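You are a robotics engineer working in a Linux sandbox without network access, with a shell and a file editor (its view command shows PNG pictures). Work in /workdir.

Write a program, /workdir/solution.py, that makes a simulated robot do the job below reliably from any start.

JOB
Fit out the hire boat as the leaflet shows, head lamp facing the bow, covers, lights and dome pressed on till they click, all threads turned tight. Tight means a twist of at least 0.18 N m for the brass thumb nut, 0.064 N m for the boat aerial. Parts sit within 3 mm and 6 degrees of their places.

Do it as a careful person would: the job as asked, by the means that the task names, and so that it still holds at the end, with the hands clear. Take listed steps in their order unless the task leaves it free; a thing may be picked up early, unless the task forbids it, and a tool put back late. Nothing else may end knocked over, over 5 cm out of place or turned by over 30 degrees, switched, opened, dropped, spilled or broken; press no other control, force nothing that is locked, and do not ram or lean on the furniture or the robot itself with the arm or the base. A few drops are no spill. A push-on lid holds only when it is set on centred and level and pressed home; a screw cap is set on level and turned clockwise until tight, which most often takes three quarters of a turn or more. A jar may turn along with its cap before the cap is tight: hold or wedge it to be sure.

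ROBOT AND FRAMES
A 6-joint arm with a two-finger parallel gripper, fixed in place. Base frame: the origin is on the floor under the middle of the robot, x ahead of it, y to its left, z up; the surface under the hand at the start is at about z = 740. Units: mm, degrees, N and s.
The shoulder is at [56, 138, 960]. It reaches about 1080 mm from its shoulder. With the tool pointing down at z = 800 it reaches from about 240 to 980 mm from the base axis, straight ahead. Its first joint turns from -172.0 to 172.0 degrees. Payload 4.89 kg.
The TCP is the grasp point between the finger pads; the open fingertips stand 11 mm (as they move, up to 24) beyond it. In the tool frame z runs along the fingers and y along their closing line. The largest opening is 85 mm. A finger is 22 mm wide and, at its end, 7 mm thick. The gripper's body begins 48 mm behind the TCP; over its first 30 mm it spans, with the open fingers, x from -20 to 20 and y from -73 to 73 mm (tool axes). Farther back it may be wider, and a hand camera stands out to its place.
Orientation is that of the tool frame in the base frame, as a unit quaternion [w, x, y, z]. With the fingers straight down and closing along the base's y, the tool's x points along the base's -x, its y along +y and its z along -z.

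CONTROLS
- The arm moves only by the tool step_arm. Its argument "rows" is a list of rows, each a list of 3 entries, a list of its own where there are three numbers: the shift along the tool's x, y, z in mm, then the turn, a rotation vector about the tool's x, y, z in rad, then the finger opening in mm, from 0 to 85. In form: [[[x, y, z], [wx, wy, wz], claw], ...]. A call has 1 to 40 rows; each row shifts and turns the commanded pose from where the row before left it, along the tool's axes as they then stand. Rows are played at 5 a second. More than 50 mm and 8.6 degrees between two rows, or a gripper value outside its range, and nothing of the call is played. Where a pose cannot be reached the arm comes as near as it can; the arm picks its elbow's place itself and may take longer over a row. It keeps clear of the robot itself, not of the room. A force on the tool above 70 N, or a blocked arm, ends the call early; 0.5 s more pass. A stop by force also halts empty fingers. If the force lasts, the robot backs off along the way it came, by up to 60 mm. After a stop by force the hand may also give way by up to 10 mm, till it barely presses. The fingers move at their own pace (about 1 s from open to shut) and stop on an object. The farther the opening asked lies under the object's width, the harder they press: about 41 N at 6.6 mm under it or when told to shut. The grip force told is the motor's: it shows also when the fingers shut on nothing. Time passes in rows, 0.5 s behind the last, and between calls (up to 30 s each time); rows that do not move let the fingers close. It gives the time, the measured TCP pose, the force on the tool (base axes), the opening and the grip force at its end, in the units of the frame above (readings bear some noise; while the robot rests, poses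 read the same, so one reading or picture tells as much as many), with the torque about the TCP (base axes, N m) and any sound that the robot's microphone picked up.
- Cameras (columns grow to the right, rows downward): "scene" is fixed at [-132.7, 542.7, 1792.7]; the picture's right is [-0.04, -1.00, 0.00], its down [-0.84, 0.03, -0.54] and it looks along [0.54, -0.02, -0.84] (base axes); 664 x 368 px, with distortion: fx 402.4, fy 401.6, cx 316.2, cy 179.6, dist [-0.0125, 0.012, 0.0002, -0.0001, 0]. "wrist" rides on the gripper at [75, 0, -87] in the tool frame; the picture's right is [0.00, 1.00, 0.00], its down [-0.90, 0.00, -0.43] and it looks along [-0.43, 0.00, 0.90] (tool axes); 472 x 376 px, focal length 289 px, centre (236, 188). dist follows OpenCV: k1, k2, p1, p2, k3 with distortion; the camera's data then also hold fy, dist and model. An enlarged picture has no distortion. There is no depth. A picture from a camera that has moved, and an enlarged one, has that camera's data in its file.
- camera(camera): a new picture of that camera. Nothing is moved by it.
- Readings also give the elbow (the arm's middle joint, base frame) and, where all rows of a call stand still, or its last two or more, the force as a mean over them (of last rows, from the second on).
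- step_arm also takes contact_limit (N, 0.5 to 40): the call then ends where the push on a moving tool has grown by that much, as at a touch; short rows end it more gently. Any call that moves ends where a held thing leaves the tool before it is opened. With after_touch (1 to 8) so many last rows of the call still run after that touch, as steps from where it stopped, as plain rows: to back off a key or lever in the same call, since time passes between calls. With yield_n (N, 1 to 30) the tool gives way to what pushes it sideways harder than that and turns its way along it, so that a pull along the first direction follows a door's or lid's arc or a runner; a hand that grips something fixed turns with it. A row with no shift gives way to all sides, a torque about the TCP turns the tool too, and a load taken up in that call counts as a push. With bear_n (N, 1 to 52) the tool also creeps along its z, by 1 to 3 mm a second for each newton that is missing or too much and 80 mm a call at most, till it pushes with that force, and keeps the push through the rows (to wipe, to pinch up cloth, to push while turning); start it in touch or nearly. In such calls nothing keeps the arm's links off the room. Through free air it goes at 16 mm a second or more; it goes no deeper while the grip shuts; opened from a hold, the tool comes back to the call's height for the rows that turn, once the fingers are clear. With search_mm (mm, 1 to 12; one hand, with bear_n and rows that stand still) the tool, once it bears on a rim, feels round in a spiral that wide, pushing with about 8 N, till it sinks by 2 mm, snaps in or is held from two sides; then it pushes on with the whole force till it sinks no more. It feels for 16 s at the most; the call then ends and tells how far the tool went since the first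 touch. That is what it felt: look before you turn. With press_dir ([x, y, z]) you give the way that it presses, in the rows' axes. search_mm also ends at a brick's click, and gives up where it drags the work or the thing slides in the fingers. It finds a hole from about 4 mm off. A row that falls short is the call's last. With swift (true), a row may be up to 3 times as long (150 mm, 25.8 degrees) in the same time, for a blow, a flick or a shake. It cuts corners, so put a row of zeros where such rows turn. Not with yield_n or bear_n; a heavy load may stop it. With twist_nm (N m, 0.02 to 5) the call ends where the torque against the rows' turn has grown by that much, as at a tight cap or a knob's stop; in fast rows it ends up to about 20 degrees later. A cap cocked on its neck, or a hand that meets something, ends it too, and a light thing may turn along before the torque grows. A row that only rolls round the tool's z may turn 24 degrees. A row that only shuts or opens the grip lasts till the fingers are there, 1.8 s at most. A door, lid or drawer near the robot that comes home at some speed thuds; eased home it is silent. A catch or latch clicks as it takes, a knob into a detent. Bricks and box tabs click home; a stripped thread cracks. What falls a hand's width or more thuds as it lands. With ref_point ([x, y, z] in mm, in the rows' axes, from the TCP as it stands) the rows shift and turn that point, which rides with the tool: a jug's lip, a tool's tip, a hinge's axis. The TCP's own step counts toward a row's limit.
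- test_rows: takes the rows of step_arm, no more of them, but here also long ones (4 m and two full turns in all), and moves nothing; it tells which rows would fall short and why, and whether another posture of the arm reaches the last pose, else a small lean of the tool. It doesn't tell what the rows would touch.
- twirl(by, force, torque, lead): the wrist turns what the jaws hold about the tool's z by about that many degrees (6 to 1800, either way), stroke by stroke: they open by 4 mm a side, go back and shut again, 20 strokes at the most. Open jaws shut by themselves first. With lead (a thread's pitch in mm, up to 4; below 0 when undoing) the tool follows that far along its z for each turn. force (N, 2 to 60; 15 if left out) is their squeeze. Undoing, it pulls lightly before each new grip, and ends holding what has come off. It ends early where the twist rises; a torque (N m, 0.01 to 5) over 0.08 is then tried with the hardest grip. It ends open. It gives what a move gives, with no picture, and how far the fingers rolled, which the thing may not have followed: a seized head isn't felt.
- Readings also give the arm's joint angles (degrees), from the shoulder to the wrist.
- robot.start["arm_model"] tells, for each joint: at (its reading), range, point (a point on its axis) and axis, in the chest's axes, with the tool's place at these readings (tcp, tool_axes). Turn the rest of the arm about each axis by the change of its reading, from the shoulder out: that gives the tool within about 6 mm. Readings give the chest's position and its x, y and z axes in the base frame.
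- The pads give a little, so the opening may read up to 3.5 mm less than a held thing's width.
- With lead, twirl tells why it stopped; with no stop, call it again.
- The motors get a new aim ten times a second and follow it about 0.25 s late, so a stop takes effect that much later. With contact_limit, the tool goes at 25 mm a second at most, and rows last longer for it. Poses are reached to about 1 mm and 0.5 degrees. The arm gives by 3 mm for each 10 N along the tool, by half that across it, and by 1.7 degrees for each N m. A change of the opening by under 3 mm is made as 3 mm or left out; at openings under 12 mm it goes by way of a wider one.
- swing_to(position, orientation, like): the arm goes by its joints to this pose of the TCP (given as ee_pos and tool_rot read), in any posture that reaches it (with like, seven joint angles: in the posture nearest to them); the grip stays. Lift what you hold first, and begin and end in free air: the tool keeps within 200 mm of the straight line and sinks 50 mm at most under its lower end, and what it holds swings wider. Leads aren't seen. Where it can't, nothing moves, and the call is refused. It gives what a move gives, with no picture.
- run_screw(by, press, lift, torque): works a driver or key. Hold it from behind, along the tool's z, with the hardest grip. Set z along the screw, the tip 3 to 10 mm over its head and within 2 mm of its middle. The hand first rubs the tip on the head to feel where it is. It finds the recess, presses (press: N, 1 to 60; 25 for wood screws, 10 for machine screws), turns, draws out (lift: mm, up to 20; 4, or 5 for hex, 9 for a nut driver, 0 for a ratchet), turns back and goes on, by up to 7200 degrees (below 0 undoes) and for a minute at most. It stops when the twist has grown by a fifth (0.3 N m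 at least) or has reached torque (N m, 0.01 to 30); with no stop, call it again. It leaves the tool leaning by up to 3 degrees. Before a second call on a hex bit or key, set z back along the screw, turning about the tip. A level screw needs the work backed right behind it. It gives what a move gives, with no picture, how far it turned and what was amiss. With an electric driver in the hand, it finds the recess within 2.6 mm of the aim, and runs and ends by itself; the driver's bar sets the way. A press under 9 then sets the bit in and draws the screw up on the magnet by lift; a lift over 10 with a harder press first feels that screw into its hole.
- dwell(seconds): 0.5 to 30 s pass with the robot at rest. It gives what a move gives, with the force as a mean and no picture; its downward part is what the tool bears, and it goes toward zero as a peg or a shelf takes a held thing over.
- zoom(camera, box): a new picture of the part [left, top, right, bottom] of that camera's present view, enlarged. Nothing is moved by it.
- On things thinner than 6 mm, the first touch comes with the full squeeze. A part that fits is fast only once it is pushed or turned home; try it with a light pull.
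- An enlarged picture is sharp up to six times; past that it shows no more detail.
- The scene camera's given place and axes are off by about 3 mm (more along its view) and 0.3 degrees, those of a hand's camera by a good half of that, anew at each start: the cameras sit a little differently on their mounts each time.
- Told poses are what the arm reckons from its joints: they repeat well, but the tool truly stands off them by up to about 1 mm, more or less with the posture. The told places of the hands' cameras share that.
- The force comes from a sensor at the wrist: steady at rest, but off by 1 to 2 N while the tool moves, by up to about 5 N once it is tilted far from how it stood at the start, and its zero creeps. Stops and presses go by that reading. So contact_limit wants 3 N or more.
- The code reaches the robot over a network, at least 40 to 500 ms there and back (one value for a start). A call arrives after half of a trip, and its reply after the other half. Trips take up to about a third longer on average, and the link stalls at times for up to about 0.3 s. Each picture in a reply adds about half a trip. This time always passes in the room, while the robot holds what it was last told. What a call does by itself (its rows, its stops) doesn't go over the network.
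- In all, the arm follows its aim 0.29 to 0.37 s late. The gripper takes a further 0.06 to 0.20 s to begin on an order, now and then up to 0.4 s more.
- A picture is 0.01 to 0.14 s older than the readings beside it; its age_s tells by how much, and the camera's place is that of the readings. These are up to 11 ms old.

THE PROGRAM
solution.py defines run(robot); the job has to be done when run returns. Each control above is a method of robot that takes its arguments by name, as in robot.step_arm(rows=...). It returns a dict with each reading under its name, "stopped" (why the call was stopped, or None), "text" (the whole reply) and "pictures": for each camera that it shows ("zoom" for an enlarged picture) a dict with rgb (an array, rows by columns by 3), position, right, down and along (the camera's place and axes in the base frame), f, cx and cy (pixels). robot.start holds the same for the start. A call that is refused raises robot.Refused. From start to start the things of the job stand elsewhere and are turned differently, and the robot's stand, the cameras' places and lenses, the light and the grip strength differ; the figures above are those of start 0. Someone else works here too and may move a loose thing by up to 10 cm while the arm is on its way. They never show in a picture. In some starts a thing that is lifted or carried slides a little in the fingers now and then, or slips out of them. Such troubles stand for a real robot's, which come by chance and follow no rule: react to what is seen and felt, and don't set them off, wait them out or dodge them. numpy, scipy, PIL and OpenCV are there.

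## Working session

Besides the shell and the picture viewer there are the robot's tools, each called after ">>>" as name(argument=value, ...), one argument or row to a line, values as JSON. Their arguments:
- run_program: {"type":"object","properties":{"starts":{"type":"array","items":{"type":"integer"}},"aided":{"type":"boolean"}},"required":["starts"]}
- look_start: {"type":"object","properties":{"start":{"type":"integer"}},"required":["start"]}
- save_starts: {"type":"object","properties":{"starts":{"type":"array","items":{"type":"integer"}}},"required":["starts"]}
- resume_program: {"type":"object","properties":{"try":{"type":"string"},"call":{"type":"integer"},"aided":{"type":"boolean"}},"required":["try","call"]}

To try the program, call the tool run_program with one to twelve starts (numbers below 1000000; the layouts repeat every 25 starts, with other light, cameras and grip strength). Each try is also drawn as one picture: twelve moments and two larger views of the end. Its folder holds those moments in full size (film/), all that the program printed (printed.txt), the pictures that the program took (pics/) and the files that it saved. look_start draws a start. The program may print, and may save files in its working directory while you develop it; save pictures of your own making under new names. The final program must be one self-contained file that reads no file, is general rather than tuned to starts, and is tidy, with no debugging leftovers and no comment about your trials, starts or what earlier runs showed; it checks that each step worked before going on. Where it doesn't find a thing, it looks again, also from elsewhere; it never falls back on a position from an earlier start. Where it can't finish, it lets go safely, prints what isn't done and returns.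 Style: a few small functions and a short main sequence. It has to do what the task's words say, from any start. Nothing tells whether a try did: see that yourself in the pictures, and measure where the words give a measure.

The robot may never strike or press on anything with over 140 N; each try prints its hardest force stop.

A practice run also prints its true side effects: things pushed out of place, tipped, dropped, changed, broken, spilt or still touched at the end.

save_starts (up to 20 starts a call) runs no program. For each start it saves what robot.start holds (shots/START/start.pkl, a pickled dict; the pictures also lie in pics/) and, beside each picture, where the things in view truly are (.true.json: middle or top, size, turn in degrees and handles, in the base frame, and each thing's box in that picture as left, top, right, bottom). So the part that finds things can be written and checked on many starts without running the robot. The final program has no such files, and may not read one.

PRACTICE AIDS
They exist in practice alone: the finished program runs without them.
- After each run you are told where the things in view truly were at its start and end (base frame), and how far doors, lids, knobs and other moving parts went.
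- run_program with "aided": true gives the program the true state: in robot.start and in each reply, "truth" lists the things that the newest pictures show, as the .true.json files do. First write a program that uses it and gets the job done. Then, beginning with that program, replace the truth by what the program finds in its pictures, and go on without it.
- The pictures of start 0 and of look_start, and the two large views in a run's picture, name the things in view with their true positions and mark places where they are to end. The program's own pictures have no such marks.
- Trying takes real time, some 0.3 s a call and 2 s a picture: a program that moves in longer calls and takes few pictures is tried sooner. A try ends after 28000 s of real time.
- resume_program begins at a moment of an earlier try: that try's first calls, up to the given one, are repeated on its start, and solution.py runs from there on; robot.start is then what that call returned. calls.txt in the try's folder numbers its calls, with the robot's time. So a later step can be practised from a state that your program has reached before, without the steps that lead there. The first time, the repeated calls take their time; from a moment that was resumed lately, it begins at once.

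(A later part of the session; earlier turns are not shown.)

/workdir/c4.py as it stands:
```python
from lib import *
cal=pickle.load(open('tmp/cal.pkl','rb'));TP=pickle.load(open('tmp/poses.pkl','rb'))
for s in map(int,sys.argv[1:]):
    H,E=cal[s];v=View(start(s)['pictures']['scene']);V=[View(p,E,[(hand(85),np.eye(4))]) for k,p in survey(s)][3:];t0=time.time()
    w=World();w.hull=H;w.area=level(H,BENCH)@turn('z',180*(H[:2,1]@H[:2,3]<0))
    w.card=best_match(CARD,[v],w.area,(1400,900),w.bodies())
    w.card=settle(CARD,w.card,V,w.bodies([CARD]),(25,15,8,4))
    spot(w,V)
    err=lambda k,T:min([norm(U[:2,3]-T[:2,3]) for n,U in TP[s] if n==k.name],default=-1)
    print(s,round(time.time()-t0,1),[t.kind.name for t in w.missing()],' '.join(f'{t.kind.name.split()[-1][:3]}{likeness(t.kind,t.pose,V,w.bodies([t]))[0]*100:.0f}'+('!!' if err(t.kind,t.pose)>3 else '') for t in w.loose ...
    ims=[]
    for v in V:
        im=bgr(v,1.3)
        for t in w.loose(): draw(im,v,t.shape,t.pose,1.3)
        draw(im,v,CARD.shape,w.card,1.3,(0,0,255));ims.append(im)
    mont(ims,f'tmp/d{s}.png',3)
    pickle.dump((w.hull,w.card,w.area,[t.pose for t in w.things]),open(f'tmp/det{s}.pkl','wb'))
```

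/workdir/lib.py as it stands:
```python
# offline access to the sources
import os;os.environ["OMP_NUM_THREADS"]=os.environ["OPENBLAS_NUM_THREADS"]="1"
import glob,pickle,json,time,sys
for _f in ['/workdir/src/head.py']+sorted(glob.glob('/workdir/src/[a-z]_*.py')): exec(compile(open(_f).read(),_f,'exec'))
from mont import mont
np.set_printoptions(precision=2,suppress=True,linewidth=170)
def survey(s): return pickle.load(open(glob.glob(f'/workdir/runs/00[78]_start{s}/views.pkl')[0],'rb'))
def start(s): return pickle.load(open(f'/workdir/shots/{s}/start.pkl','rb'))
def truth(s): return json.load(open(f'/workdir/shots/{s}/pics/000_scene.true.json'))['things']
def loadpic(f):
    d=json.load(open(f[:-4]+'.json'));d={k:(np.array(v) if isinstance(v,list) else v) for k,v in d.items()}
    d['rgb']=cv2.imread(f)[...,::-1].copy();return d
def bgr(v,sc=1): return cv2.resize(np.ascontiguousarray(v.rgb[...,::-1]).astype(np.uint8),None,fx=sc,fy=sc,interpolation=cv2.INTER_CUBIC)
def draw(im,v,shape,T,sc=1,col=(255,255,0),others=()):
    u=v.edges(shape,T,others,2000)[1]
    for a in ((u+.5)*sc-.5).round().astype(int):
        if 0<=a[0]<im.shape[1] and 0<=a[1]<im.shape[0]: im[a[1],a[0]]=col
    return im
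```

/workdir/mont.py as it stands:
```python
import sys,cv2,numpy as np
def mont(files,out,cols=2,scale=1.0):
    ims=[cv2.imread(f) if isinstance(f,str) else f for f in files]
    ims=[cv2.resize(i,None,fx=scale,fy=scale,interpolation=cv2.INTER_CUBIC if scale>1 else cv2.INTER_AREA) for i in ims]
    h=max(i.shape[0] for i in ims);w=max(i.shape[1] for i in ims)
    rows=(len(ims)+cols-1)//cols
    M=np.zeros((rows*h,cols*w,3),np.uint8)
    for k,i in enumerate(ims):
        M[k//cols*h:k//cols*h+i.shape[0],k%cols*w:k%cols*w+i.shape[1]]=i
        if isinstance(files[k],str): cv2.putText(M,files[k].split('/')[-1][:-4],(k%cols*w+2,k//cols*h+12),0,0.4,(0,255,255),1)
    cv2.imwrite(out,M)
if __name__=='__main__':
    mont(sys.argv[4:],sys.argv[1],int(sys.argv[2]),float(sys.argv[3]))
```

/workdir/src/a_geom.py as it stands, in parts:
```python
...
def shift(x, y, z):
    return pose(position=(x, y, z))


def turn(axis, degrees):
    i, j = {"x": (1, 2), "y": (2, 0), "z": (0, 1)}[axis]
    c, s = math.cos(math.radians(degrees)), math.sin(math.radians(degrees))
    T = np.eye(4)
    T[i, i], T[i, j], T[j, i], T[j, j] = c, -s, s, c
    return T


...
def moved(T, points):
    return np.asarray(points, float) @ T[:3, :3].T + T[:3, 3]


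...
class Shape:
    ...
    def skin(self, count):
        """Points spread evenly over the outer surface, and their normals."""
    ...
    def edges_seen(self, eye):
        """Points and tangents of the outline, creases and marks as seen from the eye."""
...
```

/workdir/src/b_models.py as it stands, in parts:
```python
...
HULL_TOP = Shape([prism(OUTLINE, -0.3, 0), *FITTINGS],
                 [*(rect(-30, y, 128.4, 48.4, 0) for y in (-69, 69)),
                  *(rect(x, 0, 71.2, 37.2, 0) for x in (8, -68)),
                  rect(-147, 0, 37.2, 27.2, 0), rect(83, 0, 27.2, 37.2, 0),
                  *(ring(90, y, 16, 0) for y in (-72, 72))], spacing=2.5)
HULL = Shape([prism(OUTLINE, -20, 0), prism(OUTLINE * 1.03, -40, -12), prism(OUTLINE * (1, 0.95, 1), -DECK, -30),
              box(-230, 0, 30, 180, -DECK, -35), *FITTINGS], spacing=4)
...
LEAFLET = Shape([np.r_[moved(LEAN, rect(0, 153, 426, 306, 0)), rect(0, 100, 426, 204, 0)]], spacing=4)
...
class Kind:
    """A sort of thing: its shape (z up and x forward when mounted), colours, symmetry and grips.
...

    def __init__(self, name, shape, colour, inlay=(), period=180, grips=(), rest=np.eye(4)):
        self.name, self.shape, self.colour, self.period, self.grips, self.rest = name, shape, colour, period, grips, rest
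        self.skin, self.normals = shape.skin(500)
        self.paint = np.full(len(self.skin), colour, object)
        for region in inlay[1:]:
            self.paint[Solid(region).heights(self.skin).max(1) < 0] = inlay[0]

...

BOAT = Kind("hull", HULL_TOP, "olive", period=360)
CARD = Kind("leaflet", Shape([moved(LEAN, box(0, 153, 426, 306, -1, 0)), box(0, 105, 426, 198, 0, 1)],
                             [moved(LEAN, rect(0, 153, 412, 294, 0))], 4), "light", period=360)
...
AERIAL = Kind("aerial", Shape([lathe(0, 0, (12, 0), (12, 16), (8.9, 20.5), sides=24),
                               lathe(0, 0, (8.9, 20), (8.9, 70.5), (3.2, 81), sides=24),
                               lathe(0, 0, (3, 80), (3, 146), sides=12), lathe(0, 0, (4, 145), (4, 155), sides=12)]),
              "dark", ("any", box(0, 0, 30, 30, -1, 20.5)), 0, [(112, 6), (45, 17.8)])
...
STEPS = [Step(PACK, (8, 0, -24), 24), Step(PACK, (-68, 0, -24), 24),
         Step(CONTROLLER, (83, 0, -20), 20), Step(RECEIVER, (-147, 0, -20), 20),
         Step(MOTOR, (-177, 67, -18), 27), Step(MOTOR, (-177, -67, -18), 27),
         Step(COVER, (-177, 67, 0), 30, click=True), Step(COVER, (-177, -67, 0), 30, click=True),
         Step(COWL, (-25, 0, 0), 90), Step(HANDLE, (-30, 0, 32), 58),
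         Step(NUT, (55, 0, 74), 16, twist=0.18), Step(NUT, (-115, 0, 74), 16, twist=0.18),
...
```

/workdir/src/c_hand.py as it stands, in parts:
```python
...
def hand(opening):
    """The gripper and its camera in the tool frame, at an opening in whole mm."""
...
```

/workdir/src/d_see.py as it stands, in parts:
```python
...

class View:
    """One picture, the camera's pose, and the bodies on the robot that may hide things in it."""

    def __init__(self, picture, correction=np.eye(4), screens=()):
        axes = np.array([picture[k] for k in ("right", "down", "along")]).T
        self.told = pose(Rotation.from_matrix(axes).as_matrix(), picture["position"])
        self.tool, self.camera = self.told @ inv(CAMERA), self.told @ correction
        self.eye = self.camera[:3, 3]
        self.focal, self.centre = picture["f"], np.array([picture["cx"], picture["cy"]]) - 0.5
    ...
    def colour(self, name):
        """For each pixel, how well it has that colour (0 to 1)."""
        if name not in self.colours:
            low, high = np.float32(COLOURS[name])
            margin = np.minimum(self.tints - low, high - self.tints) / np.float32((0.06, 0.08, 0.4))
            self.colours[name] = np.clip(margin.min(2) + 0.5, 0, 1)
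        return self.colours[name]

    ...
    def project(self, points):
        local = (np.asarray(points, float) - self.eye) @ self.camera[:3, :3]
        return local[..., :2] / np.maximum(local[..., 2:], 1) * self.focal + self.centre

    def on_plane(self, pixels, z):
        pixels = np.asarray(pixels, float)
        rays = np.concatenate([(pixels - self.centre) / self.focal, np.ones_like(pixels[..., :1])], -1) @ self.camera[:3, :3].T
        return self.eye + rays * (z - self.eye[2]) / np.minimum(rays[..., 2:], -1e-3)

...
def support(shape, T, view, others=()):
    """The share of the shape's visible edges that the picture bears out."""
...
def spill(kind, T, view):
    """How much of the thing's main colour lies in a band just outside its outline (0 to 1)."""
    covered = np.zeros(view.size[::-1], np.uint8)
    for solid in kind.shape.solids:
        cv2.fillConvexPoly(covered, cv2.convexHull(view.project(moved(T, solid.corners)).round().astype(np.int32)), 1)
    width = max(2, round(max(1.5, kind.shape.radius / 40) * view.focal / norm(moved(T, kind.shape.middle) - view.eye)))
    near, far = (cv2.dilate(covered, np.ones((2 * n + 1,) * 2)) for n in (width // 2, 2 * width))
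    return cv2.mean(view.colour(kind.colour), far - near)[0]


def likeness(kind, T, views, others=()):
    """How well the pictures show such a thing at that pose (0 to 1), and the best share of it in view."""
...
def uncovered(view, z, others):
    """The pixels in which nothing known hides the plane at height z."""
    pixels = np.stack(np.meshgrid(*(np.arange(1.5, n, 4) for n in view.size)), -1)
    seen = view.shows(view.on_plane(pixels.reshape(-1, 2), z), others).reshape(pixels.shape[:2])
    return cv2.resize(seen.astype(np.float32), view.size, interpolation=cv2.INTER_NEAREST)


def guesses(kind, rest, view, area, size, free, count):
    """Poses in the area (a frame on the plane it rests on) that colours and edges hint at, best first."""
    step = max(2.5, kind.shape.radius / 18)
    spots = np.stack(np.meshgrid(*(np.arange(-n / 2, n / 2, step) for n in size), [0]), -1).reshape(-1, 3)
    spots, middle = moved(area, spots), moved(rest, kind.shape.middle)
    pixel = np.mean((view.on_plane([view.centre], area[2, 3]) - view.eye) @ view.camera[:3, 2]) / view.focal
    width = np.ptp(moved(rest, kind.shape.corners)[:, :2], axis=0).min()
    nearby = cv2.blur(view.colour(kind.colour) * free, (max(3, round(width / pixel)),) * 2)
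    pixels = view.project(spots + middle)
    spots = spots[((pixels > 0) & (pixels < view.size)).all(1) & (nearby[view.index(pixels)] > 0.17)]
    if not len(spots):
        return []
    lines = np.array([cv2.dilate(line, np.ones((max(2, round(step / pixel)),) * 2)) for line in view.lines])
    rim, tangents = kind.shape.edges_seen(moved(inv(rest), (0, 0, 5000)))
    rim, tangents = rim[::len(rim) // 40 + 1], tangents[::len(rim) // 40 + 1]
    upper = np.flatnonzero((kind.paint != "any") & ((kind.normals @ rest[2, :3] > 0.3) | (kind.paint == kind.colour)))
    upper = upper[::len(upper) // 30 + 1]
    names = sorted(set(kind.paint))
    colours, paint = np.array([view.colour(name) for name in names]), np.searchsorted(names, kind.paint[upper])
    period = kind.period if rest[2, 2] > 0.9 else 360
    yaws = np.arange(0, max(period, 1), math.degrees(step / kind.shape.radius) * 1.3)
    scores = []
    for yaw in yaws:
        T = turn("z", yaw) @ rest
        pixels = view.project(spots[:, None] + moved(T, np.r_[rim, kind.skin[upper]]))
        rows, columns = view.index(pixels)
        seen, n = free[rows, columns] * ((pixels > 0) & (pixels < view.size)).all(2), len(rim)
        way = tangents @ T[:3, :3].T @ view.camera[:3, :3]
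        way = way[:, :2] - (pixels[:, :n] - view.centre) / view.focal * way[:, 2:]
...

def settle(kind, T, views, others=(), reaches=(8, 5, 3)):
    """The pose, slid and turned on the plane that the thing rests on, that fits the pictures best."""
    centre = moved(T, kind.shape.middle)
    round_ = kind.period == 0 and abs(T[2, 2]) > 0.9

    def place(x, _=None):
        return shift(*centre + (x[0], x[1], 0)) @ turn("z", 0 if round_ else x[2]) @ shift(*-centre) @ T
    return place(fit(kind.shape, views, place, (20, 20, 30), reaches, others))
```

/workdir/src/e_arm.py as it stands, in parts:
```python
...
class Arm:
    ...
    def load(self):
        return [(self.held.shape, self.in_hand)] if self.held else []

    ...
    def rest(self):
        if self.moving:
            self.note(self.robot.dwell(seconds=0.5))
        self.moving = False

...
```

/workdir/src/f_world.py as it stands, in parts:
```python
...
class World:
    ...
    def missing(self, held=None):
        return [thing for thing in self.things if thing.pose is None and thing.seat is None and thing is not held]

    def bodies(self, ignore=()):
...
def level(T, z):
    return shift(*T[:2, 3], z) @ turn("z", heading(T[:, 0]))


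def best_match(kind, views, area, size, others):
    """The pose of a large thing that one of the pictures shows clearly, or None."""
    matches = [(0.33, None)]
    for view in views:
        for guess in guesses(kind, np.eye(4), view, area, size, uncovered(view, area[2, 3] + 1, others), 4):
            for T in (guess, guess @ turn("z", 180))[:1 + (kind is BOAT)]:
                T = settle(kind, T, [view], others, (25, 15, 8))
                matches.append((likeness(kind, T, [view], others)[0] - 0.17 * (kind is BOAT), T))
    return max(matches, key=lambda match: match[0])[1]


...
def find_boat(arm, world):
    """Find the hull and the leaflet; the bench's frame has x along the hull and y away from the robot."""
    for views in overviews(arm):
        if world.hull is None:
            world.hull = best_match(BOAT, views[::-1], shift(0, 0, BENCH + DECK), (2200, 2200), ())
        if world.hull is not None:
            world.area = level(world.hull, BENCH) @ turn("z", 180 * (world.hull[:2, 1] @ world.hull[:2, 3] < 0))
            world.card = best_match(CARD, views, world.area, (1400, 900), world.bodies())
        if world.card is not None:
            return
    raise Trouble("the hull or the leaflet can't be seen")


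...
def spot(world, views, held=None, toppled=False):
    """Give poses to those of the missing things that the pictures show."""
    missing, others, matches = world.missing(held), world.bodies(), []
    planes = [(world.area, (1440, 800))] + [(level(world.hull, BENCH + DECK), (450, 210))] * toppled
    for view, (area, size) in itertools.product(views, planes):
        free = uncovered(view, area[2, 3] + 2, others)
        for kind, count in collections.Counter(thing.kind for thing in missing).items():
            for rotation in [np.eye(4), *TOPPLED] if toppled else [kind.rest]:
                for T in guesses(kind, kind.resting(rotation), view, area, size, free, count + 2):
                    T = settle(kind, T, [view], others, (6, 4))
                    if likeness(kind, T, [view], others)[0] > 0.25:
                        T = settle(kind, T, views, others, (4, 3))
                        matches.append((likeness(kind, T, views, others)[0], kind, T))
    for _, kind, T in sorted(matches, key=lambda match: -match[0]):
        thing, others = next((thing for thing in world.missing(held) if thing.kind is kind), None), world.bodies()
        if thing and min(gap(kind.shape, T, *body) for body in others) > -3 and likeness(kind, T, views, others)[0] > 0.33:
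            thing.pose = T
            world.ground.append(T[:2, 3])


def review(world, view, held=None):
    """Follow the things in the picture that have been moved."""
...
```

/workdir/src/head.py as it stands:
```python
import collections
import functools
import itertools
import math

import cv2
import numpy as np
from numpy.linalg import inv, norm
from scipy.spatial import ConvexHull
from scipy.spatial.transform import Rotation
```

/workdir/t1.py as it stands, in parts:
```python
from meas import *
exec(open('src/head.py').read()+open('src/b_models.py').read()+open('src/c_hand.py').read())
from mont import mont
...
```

View /workdir/tmp/a.png

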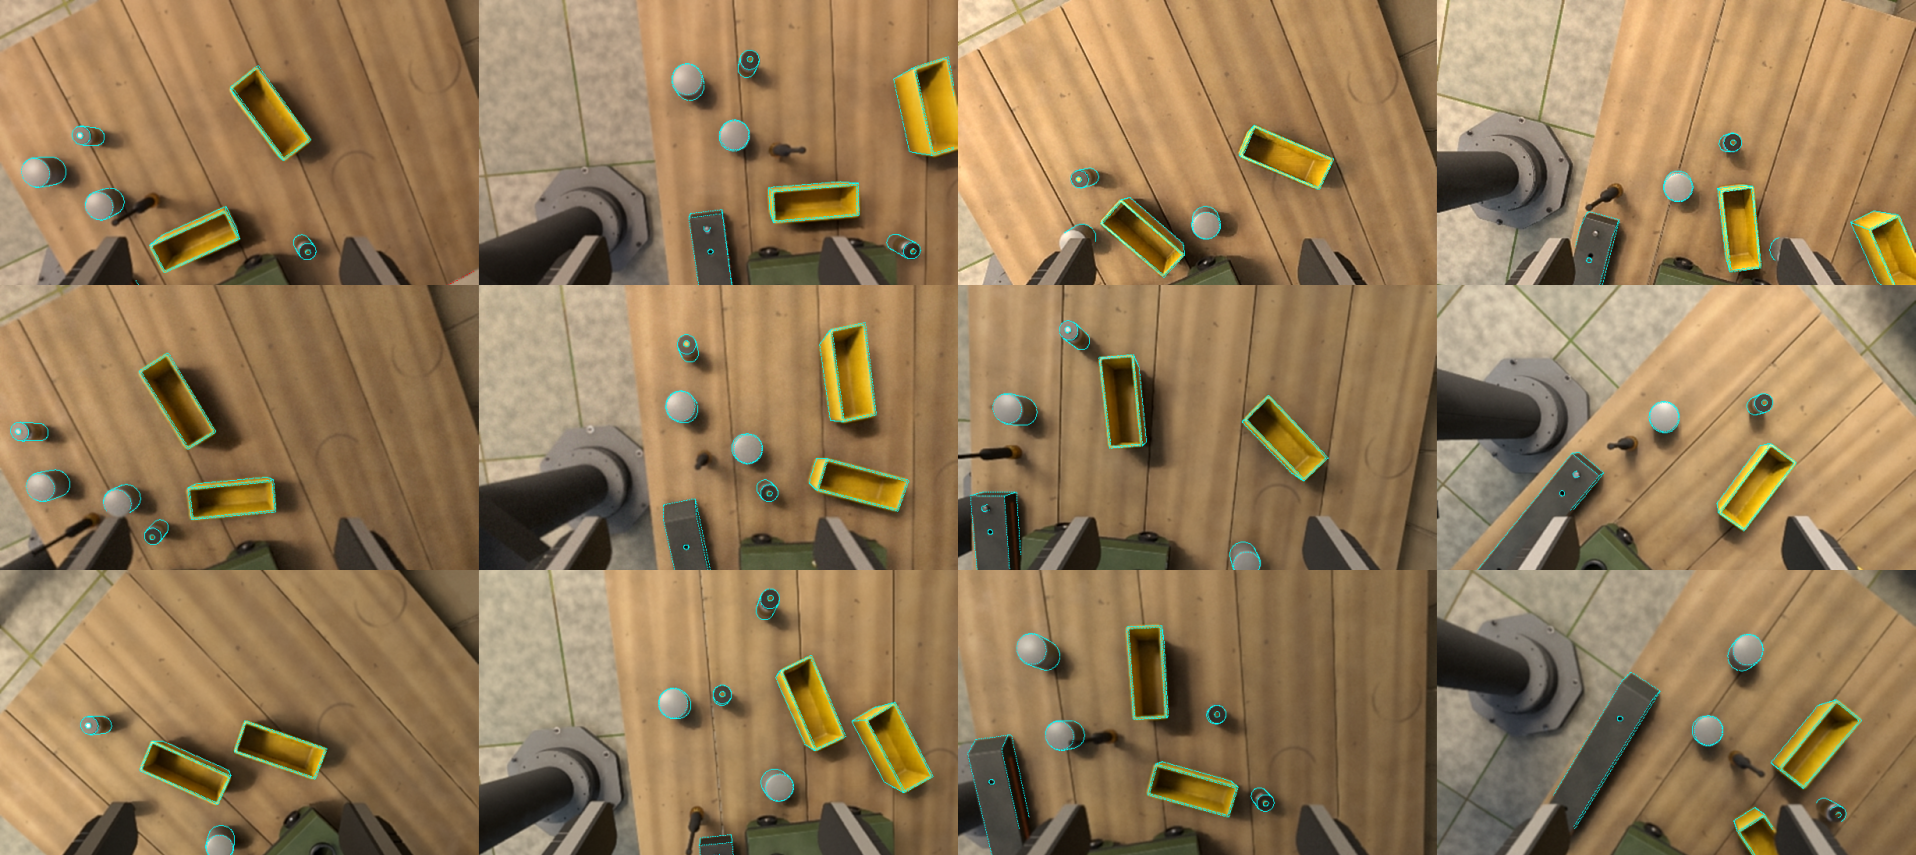

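```bash
cd /workdir; python3 - <<'E'
s=open('src/d_see.py').read()
s=s.replace('''    step = max(2.5, kind.shape.radius / 18)
''','''    width, length = sorted(np.ptp(moved(rest, kind.shape.corners)[:, :2], axis=0))
    step = max(2.5, length / 40)
''').replace('''    width = np.ptp(moved(rest, kind.shape.corners)[:, :2], axis=0).min()
''','').replace("moved(area, spots), moved(rest, kind.shape.middle)","moved(area, spots), moved(rest, kind.skin[kind.paint == kind.colour].mean(0))")
s=s.replace("math.degrees(step / kind.shape.radius) * 1.3","math.degrees(2.4 * step / length)")
s+='''

def match(kind, T, views, others):
    """The likeness and pose of the thing settled near T, or turned end for end where that differs."""
    centre, reach = moved(T, kind.shape.middle), max(5, kind.shape.radius / 10)
    ways = (0, 180) if kind.period == 360 or abs(T[2, 2]) < 0.9 else (0,)
    poses = [settle(kind, shift(*centre) @ turn("z", way) @ shift(*-centre) @ T, views, others, (reach, reach * 0.7, reach * 0.4))
             for way in ways]
    return max(((likeness(kind, T, views, others)[0], T) for T in poses), key=lambda match: match[0])
'''
open('src/d_see.py','w').write(s)
s=open('src/f_world.py').read()
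s=s.replace('''                    T = settle(kind, T, [view], others, (6, 4))
                    if likeness(kind, T, [view], others)[0] > 0.25:
                        T = settle(kind, T, views, others, (4, 3))
                        matches.append((likeness(kind, T, views, others)[0], kind, T))
    for _, kind, T in sorted''','''                    score, T = match(kind, T, [view], others)
                    if score > 0.25:
                        matches.append((*match(kind, T, views, others), kind))
    for _, T, kind in sorted''')
s=s.replace('''    matches = [(0.33, None)]
    for view in views:
        for guess in guesses(kind, np.eye(4), view, area, size, uncovered(view, area[2, 3] + 1, others), 4):
            for T in (guess, guess @ turn("z", 180))[:1 + (kind is BOAT)]:
                T = settle(kind, T, [view], others, (25, 15, 8))
                matches.append((likeness(kind, T, [view], others)[0] - 0.17 * (kind is BOAT), T))
    return max(matches, key=lambda match: match[0])[1]''','''    matches = [match(kind, T, [view], others) for view in views
               for T in guesses(kind, np.eye(4), view, area, size, uncovered(view, area[2, 3] + 1, others), 4)]
    return max([(least, None), *matches], key=lambda match: match[0])[1]''').replace("def best_match(kind, views, area, size, others):","def best_match(kind, views, area, size, others, least):")
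s=s.replace("(2200, 2200), ())","(2200, 2200), (), 0.45)").replace("(1400, 900), world.bodies())","(1400, 900), world.bodies(), 0.33)")
open('src/f_world.py','w').write(s)
s=open('c4.py').read()
s=s.replace("(1400,900),w.bodies())","(1400,900),w.bodies(),.33);B=best_match(BOAT,[v],shift(0,0,825),(2200,2200),(),.45);print(round(likeness(BOAT,B,[v])[0],2),round(likeness(CARD,w.card,[v],w.bodies([CARD]))[0],2),end=' ')")
open('c4.py','w').write(s)
E
(python3 c4.py 0 1 2 3 4 5 > tmp/o1.txt 2>&1 &  python3 c4.py 6 7 8 9 10 11 > tmp/o2.txt 2>&1; wait); cat tmp/o1.txt tmp/o2.txt
```

```text
0.53 0.71 0 28.0 [] pac80 pac80 con61 rec56 mot59 mot54 cov78 cov71 cow73 han73 nut85 nut82 aer56 hop79 hop61 lam75 lig61 lig56 dom98
0.68 0.56 1 28.3 ['aerial'] pac71 pac71 con65 rec61 mot53 mot53 cov81 cov71 cow80 han74 nut80 nut81 hop64 hop63 lam65 lig40 lig58 dom90
0.6 0.54 2 25.4 ['aerial'] pac90 pac89 con59 rec65 mot59 mot53 cov84 cov76 cow67 han83 nut91 nut85 hop81 hop73 lam82 lig56 lig65 dom91
0.66 0.47 3 24.9 ['aerial'] pac89 pac83 con77 rec58 mot62 mot60 cov87 cov74 cow68 han73 nut92 nut83 hop85 hop77 lam77 lig59 lig53 dom92
0.51 0.56 4 28.7 ['aerial'] pac72 pac72 con62 rec62 mot56 mot50 cov75 cov61 cow75 han79 nut82 nut77 hop73 hop73 lam60 lig61 lig51 dom86
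Traceback (most recent call last):
  File "/workdir/c4.py", line 6, in <module>
    w.card=best_match(CARD,[v],w.area,(1400,900),w.bodies(),.33);B=best_match(BOAT,[v],shift(0,0,825),(2200,2200),(),.45);print(round(likeness(BOAT,B,[v])[0],2),round(likeness(CARD,w.card,[v],w.bodies([CARD]))[0],2),end=' ')
                                                                                                                                      ~~~~~~~~^^^^^^^^^^^^
  File "/workdir/src/d_see.py", line 137, in likeness
    points, normals = moved(T, kind.skin), kind.normals @ T[:3, :3].T
                      ~~~~~^^^^^^^^^^^^^^
  File "/workdir/src/a_geom.py", line 36, in moved
    return np.asarray(points, float) @ T[:3, :3].T + T[:3, 3]
                                       ~^^^^^^^^
TypeError: 'NoneType' object is not subscriptable
Traceback (most recent call last):
  File "/workdir/c4.py", line 6, in <module>
    w.card=best_match(CARD,[v],w.area,(1400,900),w.bodies(),.33);B=best_match(BOAT,[v],shift(0,0,825),(2200,2200),(),.45);print(round(likeness(BOAT,B,[v])[0],2),round(likeness(CARD,w.card,[v],w.bodies([CARD]))[0],2),end=' ')
                                                                                                                                      ~~~~~~~~^^^^^^^^^^^^
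  File "/workdir/src/d_see.py", line 137, in likeness
    points, normals = moved(T, kind.skin), kind.normals @ T[:3, :3].T
                      ~~~~~^^^^^^^^^^^^^^
  File "/workdir/src/a_geom.py", line 36, in moved
    return np.asarray(points, float) @ T[:3, :3].T + T[:3, 3]
                                       ~^^^^^^^^
TypeError: 'NoneType' object is not subscriptable
```

```bash
cd /workdir; python3 - <<'E'
s=open('src/b_models.py').read()
s=s.replace("grips=(), rest=np.eye(4)):","grips=(), rest=np.eye(4), bulk=None):").replace("        self.skin, self.normals = shape.skin(500)\n","        self.bulk = bulk or shape\n        self.skin, self.normals = shape.skin(500)\n")
s=s.replace('Kind("hull", HULL_TOP, "olive", period=360)','Kind("hull", HULL_TOP, "olive", period=360, bulk=HULL)')
open('src/b_models.py','w').write(s)
s=open('src/d_see.py').read()
s=s.replace("    for solid in kind.shape.solids:\n        cv2.fill","    for solid in kind.bulk.solids:\n        cv2.fill")
open('src/d_see.py','w').write(s)
E
python3 - <<'E'
from lib import *
cal=pickle.load(open('tmp/cal.pkl','rb'));ims=[]
for s in (1,2,3,4):
    H,C,A,P=pickle.load(open(f'tmp/det{s}.pkl','rb'));V=[View(p,cal[s][1],[(hand(85),np.eye(4))]) for k,p in survey(s)][3:]
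    o=[(HULL,H),(LEAFLET,C)]+[(st.kind.shape,T) for st,T in zip(STEPS,P) if T is not None]
    for v in V[4:]:
        G=guesses(AERIAL,np.eye(4),v,A,(1440,800),uncovered(v,742,o),3)
        print(s,[(T[:2,3].round(),round(float(match(AERIAL,T,[v],o)[0]),2)) for T in G])
        im=np.dstack([v.colour('dark')*255]*3).astype(np.uint8)//2+bgr(v)//2
        for T in G: draw(im,v,AERIAL.shape,T)
        ims.append(im[:280])
mont(ims,'tmp/a.png',4)
E
```

```text
1 [(array([280., 623.]), 0.42)]
1 [(array([156., 379.]), 0.03), (array([206., 370.]), 0.06), (array([158., 418.]), 0.01)]
2 [(array([266., 604.]), 0.42)]
2 [(array([192., 425.]), 0.21), (array([269., 607.]), 0.66), (array([124., 491.]), 0.13)]
3 []
3 [(array([237., 411.]), 0.06), (array([182., 396.]), 0.01), (array([201., 404.]), 0.06)]
4 [(array([224., 363.]), 0.12), (array([206., 350.]), 0.18), (array([239., 380.]), 0.09)]
4 [(array([246., 299.]), 0.09), (array([167., 314.]), 0.01), (array([196., 320.]), 0.01)]
```

View /workdir/tmp/a.png

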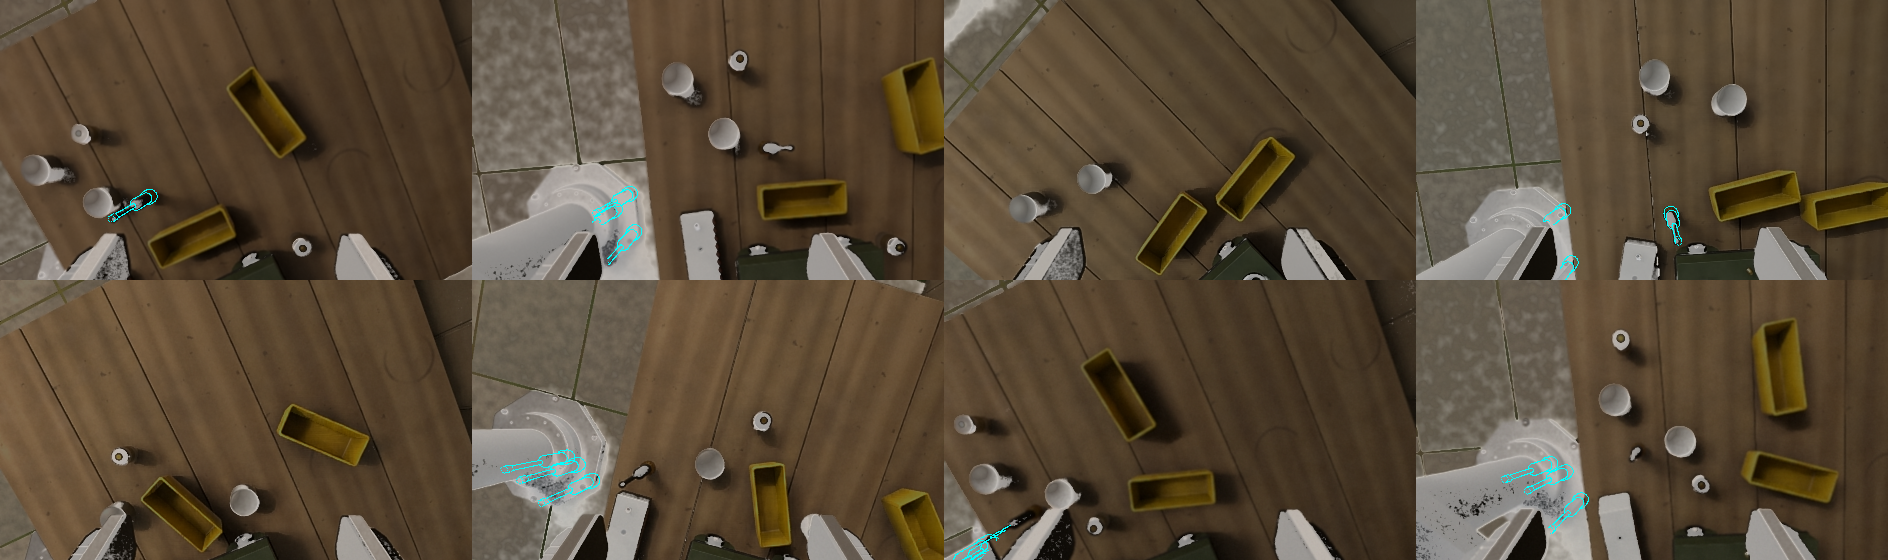

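```bash
cd /workdir; python3 - <<'E'
s=open('src/d_see.py').read()
a=s.index('def guesses');b=s.index('def settle')
s=s[:a]+'''def hint(kind, T, spots, view, free, lines):
    """For the thing at pose T moved to each of the spots, how well edges, colours and surround agree."""
    def sample(points):
        pixels = view.project(spots[:, None] + points)
        return pixels, view.index(pixels), free[view.index(pixels)] * ((pixels > 0) & (pixels < view.size)).all(2)

    def mean(values, seen):
        return (values * seen).mean(1) / (0.7 * seen.mean(1) + 0.3)
    rim, tangents = kind.shape.edges_seen(moved(inv(T), (0, 0, 5000)))
    pixels, index, seen = sample(moved(T, rim[::len(rim) // 40 + 1]))
    way = tangents[::len(rim) // 40 + 1] @ T[:3, :3].T @ view.camera[:3, :3]
    way = way[:, :2] - (pixels - view.centre) / view.focal * way[:, 2:]
    edges = mean(lines[(np.round(np.arctan2(way[..., 1], way[..., 0]) * 8 / np.pi).astype(int) % 8, *index)], seen)
    upper = np.flatnonzero((kind.paint != "any") & ((kind.normals @ T[2, :3] > 0.3) | (kind.paint == kind.colour)))
    upper = upper[::len(upper) // 30 + 1]
    _, index, seen = sample(moved(T, kind.skin[upper]))
    colours = mean(sum(view.colour(name)[index] * (kind.paint[upper] == name) for name in set(kind.paint)), seen)
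    halo = moved(T, kind.shape.middle + (kind.shape.high - kind.shape.low + 20) * HALO)
    _, index, seen = sample(halo[abs(halo[:, 2] - moved(T, kind.shape.middle)[2]) < 1])
    return edges * colours * (1 - mean(view.colour(kind.colour)[index], seen))


def guesses(kind, rest, view, area, size, free, count):
    """Poses in the area (a frame on the plane it rests on) that colours and edges hint at, best first."""
    width, length = sorted(np.ptp(moved(rest, kind.shape.corners)[:, :2], axis=0))
    step = max(2.5, length / 40)
    spots = moved(area, np.stack(np.meshgrid(*(np.arange(-n / 2, n / 2, step) for n in size), [0]), -1).reshape(-1, 3))
    pixel = (view.on_plane(view.centre, area[2, 3]) - view.eye) @ view.camera[:3, 2] / view.focal
    nearby = cv2.blur(view.colour(kind.colour) * free, (max(3, round(width / pixel)),) * 2)
    pixels = view.project(spots + moved(rest, kind.skin[kind.paint == kind.colour].mean(0)))
    spots = spots[((pixels > 0) & (pixels < view.size)).all(1) & (nearby[view.index(pixels)] > 0.14)]
    if not len(spots):
        return []
    lines = np.array([cv2.dilate(line, np.ones((max(2, round(step / pixel)),) * 2)) for line in view.lines])
    yaws = np.arange(0, max(kind.period if rest[2, 2] > 0.9 else 360, 1), math.degrees(2.4 * step / length))
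    scores = np.array([hint(kind, turn("z", yaw) @ rest, spots, view, free, lines) for yaw in yaws])
    best, found = scores.max(0), []
    while len(found) < count and best.max() > 0.06:
        k = best.argmax()
        found.append(shift(*spots[k]) @ turn("z", yaws[scores[:, k].argmax()]) @ rest)
        best[norm(spots - spots[k], axis=1) < max(15, 0.5 * width)] = 0
    return found


'''+s[b:]
s=s.replace('''class View:''','''HALO = np.array([step for step in itertools.product((-0.5, 0, 0.5), repeat=3) if any(step)])


class View:''')
open('src/d_see.py','w').write(s)
s=open('src/f_world.py').read()
s=s.replace('''            world.ground.append(T[:2, 3])
''','''            world.ground.append(T[:2, 3])
    if 0 < len(world.missing(held)) < len(missing):
        spot(world, views, held, toppled)
''')
open('src/f_world.py','w').write(s)
E
(python3 c4.py 0 1 2 3 4 5 > tmp/o1.txt 2>&1 &  python3 c4.py 6 7 8 9 10 11 > tmp/o2.txt 2>&1; wait); cat tmp/o1.txt tmp/o2.txt
```

```text
Traceback (most recent call last):
  File "/workdir/c4.py", line 6, in <module>
    w.card=best_match(CARD,[v],w.area,(1400,900),w.bodies(),.33);B=best_match(BOAT,[v],shift(0,0,825),(2200,2200),(),.45);print(round(likeness(BOAT,B,[v])[0],2),round(likeness(CARD,w.card,[v],w.bodies([CARD]))[0],2),end=' ')
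                                                                                                                                                                       ~~~~~~~~^^^^^^^^^^^^^^^^^^^^^^^^^^^^^^^^^^
  File "/workdir/src/d_see.py", line 140, in likeness
    points, normals = moved(T, kind.skin), kind.normals @ T[:3, :3].T
                      ~~~~~^^^^^^^^^^^^^^
  File "/workdir/src/a_geom.py", line 36, in moved
    return np.asarray(points, float) @ T[:3, :3].T + T[:3, 3]
                                       ~^^^^^^^^
TypeError: 'NoneType' object is not subscriptable
0.45 0.55 6 35.4 [] pac82 pac79 con62 rec60 mot59 mot58 cov77 cov74 cow75 han81 nut90 nut84 aer51 hop80 hop72 lam77 lig61 lig63 dom89
Traceback (most recent call last):
  File "/workdir/c4.py", line 6, in <module>
    w.card=best_match(CARD,[v],w.area,(1400,900),w.bodies(),.33);B=best_match(BOAT,[v],shift(0,0,825),(2200,2200),(),.45);print(round(likeness(BOAT,B,[v])[0],2),round(likeness(CARD,w.card,[v],w.bodies([CARD]))[0],2),end=' ')
                                                                                                                                                                       ~~~~~~~~^^^^^^^^^^^^^^^^^^^^^^^^^^^^^^^^^^
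  File "/workdir/src/d_see.py", line 140, in likeness
    points, normals = moved(T, kind.skin), kind.normals @ T[:3, :3].T
                      ~~~~~^^^^^^^^^^^^^^
  File "/workdir/src/a_geom.py", line 36, in moved
    return np.asarray(points, float) @ T[:3, :3].T + T[:3, 3]
                                       ~^^^^^^^^
TypeError: 'NoneType' object is not subscriptable
```

```bash
cd /workdir; cat > c7.py <<'E'
from lib import *
cal=pickle.load(open('tmp/cal.pkl','rb'));ims=[]
for s in range(12):
    H,E=cal[s];v=View(start(s)['pictures']['scene']);t0=time.time()
    M=[match(BOAT,T,[v],()) for T in guesses(BOAT,np.eye(4),v,shift(0,0,825),(2200,2200),uncovered(v,826,()),4)]
    B=max(M,key=lambda m:m[0])[1]
    print(s,np.round([m[0] for m in M],2),round(float(support(HULL_TOP,B,v)),2),round(spill(BOAT,B,v),2),end=' | ')
    o=[(HULL,B)]
    M=[match(CARD,T,[v],o) for T in guesses(CARD,np.eye(4),v,level(B,740),(1400,900),uncovered(v,741,o),4)]
    print(np.round([m[0] for m in M],2),round(time.time()-t0,1))
    ims.append(np.dstack([v.colour('olive')*255]*3).astype(np.uint8))
mont(ims,'tmp/a.png',4,.5)
E
python3 c7.py
```

```text
0 [0.65 0.21 0.18 0.13] 0.71 0.0 | [0.06 0.19 0.2  0.24] 6.7
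1 [0.76 0.3  0.24 0.12] 0.83 0.0 | [0.57 0.13 0.14 0.19] 3.9
2 [0.74 0.27 0.24 0.14] 0.8 0.0 | [0.57 0.25 0.21 0.11] 4.5
3 [0.7  0.25 0.23 0.11] 0.8 0.0 | [0.47 0.12 0.47 0.13] 3.5
4 [0.74 0.22 0.2  0.13] 0.83 0.0 | [0.25 0.19 0.16 0.16] 3.9
5 [0.72 0.25 0.24 0.13] 0.82 0.0 | [0.43 0.19 0.21 0.11] 3.3
6 [0.45 0.28 0.16 0.12] 0.61 0.1 | [0.55 0.17 0.18 0.18] 5.1
7 [0.74 0.24 0.28 0.13] 0.79 0.0 | [0.28 0.16 0.58 0.21] 5.1
8 [0.72 0.22 0.2  0.11] 0.8 0.0 | [0.2  0.41 0.14 0.24] 4.7
9 [0.76 0.23 0.23 0.13] 0.84 0.0 | [0.47 0.12 0.17 0.11] 3.7
10 [0.71 0.26 0.09 0.2 ] 0.8 0.0 | [0.49 0.23 0.2  0.2 ] 8.1
11 [0.71 0.19 0.16 0.16] 0.78 0.0 | [0.4  0.13 0.18 0.14] 3.2
```

View /workdir/tmp/a.png

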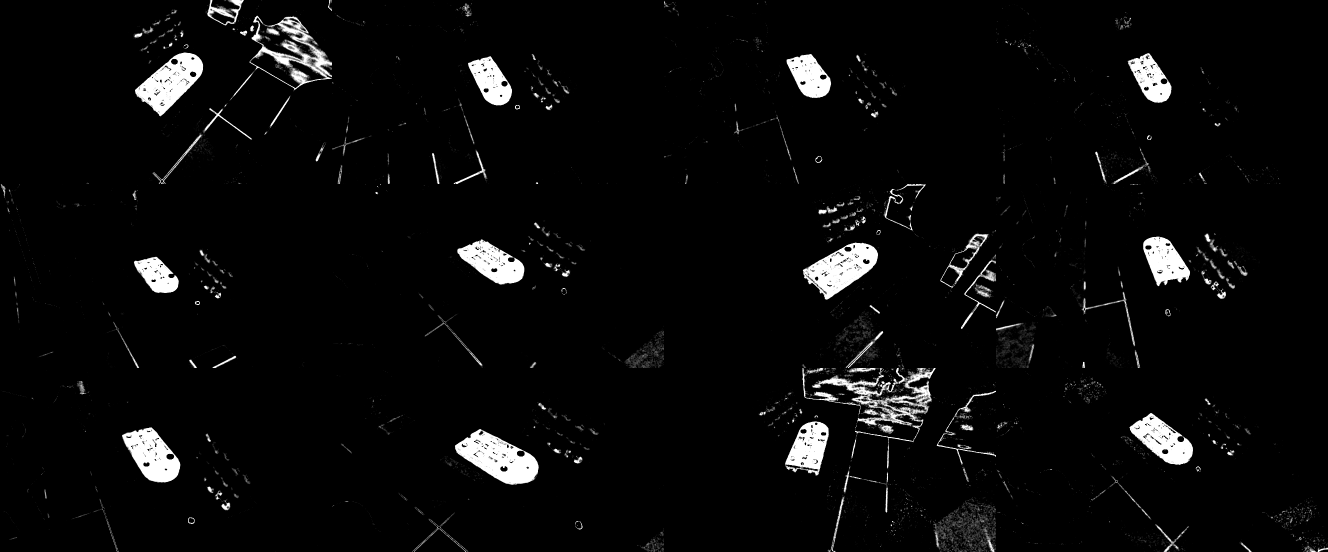

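```bash
cd /workdir; python3 - <<'E'
s=open('src/d_see.py').read()
s=s.replace("    return edges * colours * (1 - mean(view.colour(kind.colour)[index], seen))","    return edges * colours * np.minimum(3 - 3 * mean(view.colour(kind.colour)[index], seen), 1)")
s=s.replace("(reach, reach * 0.7, reach * 0.4))","reach * np.array((1.3, 1, 0.7, 0.4)))")
open('src/d_see.py','w').write(s)
E
python3 c7.py; (python3 c4.py 0 1 2 3 4 5 > tmp/o1.txt 2>&1 &  python3 c4.py 6 7 8 9 10 11 > tmp/o2.txt 2>&1; wait); cat tmp/o1.txt tmp/o2.txt
```

```text
0 [0.67 0.22 0.19 0.12] 0.72 0.0 | [0.71 0.25 0.21 0.22] 6.8
1 [0.76 0.31 0.22 0.14] 0.83 0.0 | [0.56 0.15 0.15 0.2 ] 3.9
2 [0.73 0.31 0.23 0.14] 0.79 0.0 | [0.56 0.14 0.2  0.18] 4.5
3 [0.7  0.28 0.24 0.14] 0.8 0.0 | [0.48 0.17 0.14 0.08] 3.5
4 [0.75 0.22 0.27 0.15] 0.84 0.0 | [0.56 0.54 0.25 0.24] 4.2
5 [0.72 0.25 0.23 0.17] 0.82 0.0 | [0.43 0.15 0.11 0.17] 3.7
6 [0.76 0.16 0.2  0.14] 0.84 0.0 | [0.54 0.18 0.23 0.16] 5.7
7 [0.74 0.26 0.23 0.12] 0.79 0.0 | [0.58 0.14 0.16 0.56] 4.7
8 [0.72 0.26 0.18 0.14] 0.8 0.0 | [0.4  0.17 0.16 0.12] 4.0
9 [0.76 0.23 0.23 0.1 ] 0.84 0.0 | [0.46 0.14 0.2  0.21] 3.9
10 [0.71 0.21 0.2  0.13] 0.8 0.0 | [0.5  0.25 0.15 0.3 ] 8.5
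11 [0.71 0.23 0.17 0.17] 0.79 0.0 | [0.4  0.12 0.13 0.2 ] 3.0
0.67 0.71 0 31.8 [] pac80 pac79 con61 rec56 mot59 mot55 cov79 cov71 cow74 han73 nut85 nut82 aer56 hop79 hop59 lam74 lig63 lig56 dom98
0.76 0.57 1 33.5 [] pac72 pac72 con64 rec61 mot53 mot53 cov81 cov70 cow81 han74 nut80 nut81 aer54 hop64 hop62 lam64 lig41 lig57 dom91
0.73 0.56 2 29.5 [] pac90 pac89 con59 rec65 mot59 mot53 cov84 cov76 cow67 han83 nut91 nut85 aer55 hop81 hop73 lam83 lig57 lig65 dom91
0.7 0.48 3 30.0 [] pac89 pac83 con78 rec58 mot62 mot61 cov87 cov73 cow68 han74 nut91 nut83 aer65 hop84 hop77 lam78 lig59 lig54 dom92
0.75 0.56 4 34.2 [] pac73 pac72 con64 rec62 mot56 mot49 cov75 cov61 cow75 han78 nut82 nut78 aer49 hop73 hop72 lam61 lig61 lig51 dom86
0.72 0.43 5 30.4 [] pac88 pac88 con72 rec69 mot62 mot59 cov87 cov70 cow83 han88 nut89 nut86 aer76 hop86 hop72 lam84 lig61 lig55 dom98
0.76 0.55 6 33.3 [] pac82 pac79 con62 rec60 mot58 mot58 cov77 cov75 cow75 han82 nut90 nut84 aer51 hop80 hop71 lam76 lig60 lig63 dom89
0.74 0.59 7 27.8 [] pac85 pac80 con75 rec64 mot66 mot62 cov83 cov77 cow71 han79 nut85 nut52 aer53 hop77 hop69 lam77 lig61 lig61 dom86
0.72 0.41 8 28.7 ['aerial'] pac76 pac72 con65 rec61 mot59 mot55 cov78 cov77 cow87 han79 nut85 nut82 hop83 hop77 lam78 lig52 lig58 dom89
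0.76 0.45 9 34.2 [] pac87 pac77 con70 rec63 mot66 mot64 cov84 cov71 cow85 han68 nut89 nut86 aer56 hop82 hop79 lam93 lig52 lig45 dom92
0.71 0.5 10 38.5 [] pac74 pac63 con54 rec58 mot55 mot49 cov77 cov73 cow60 han70 nut79 nut78 aer52 hop74 hop64 lam58 lig49 lig36 dom93
0.71 0.41 11 28.4 [] pac79 pac76 con72 rec60 mot62 mot61 cov77 cov70 cow83 han71 nut87 nut85 aer49 hop81 hop74 lam73 lig54 lig64 dom92
```

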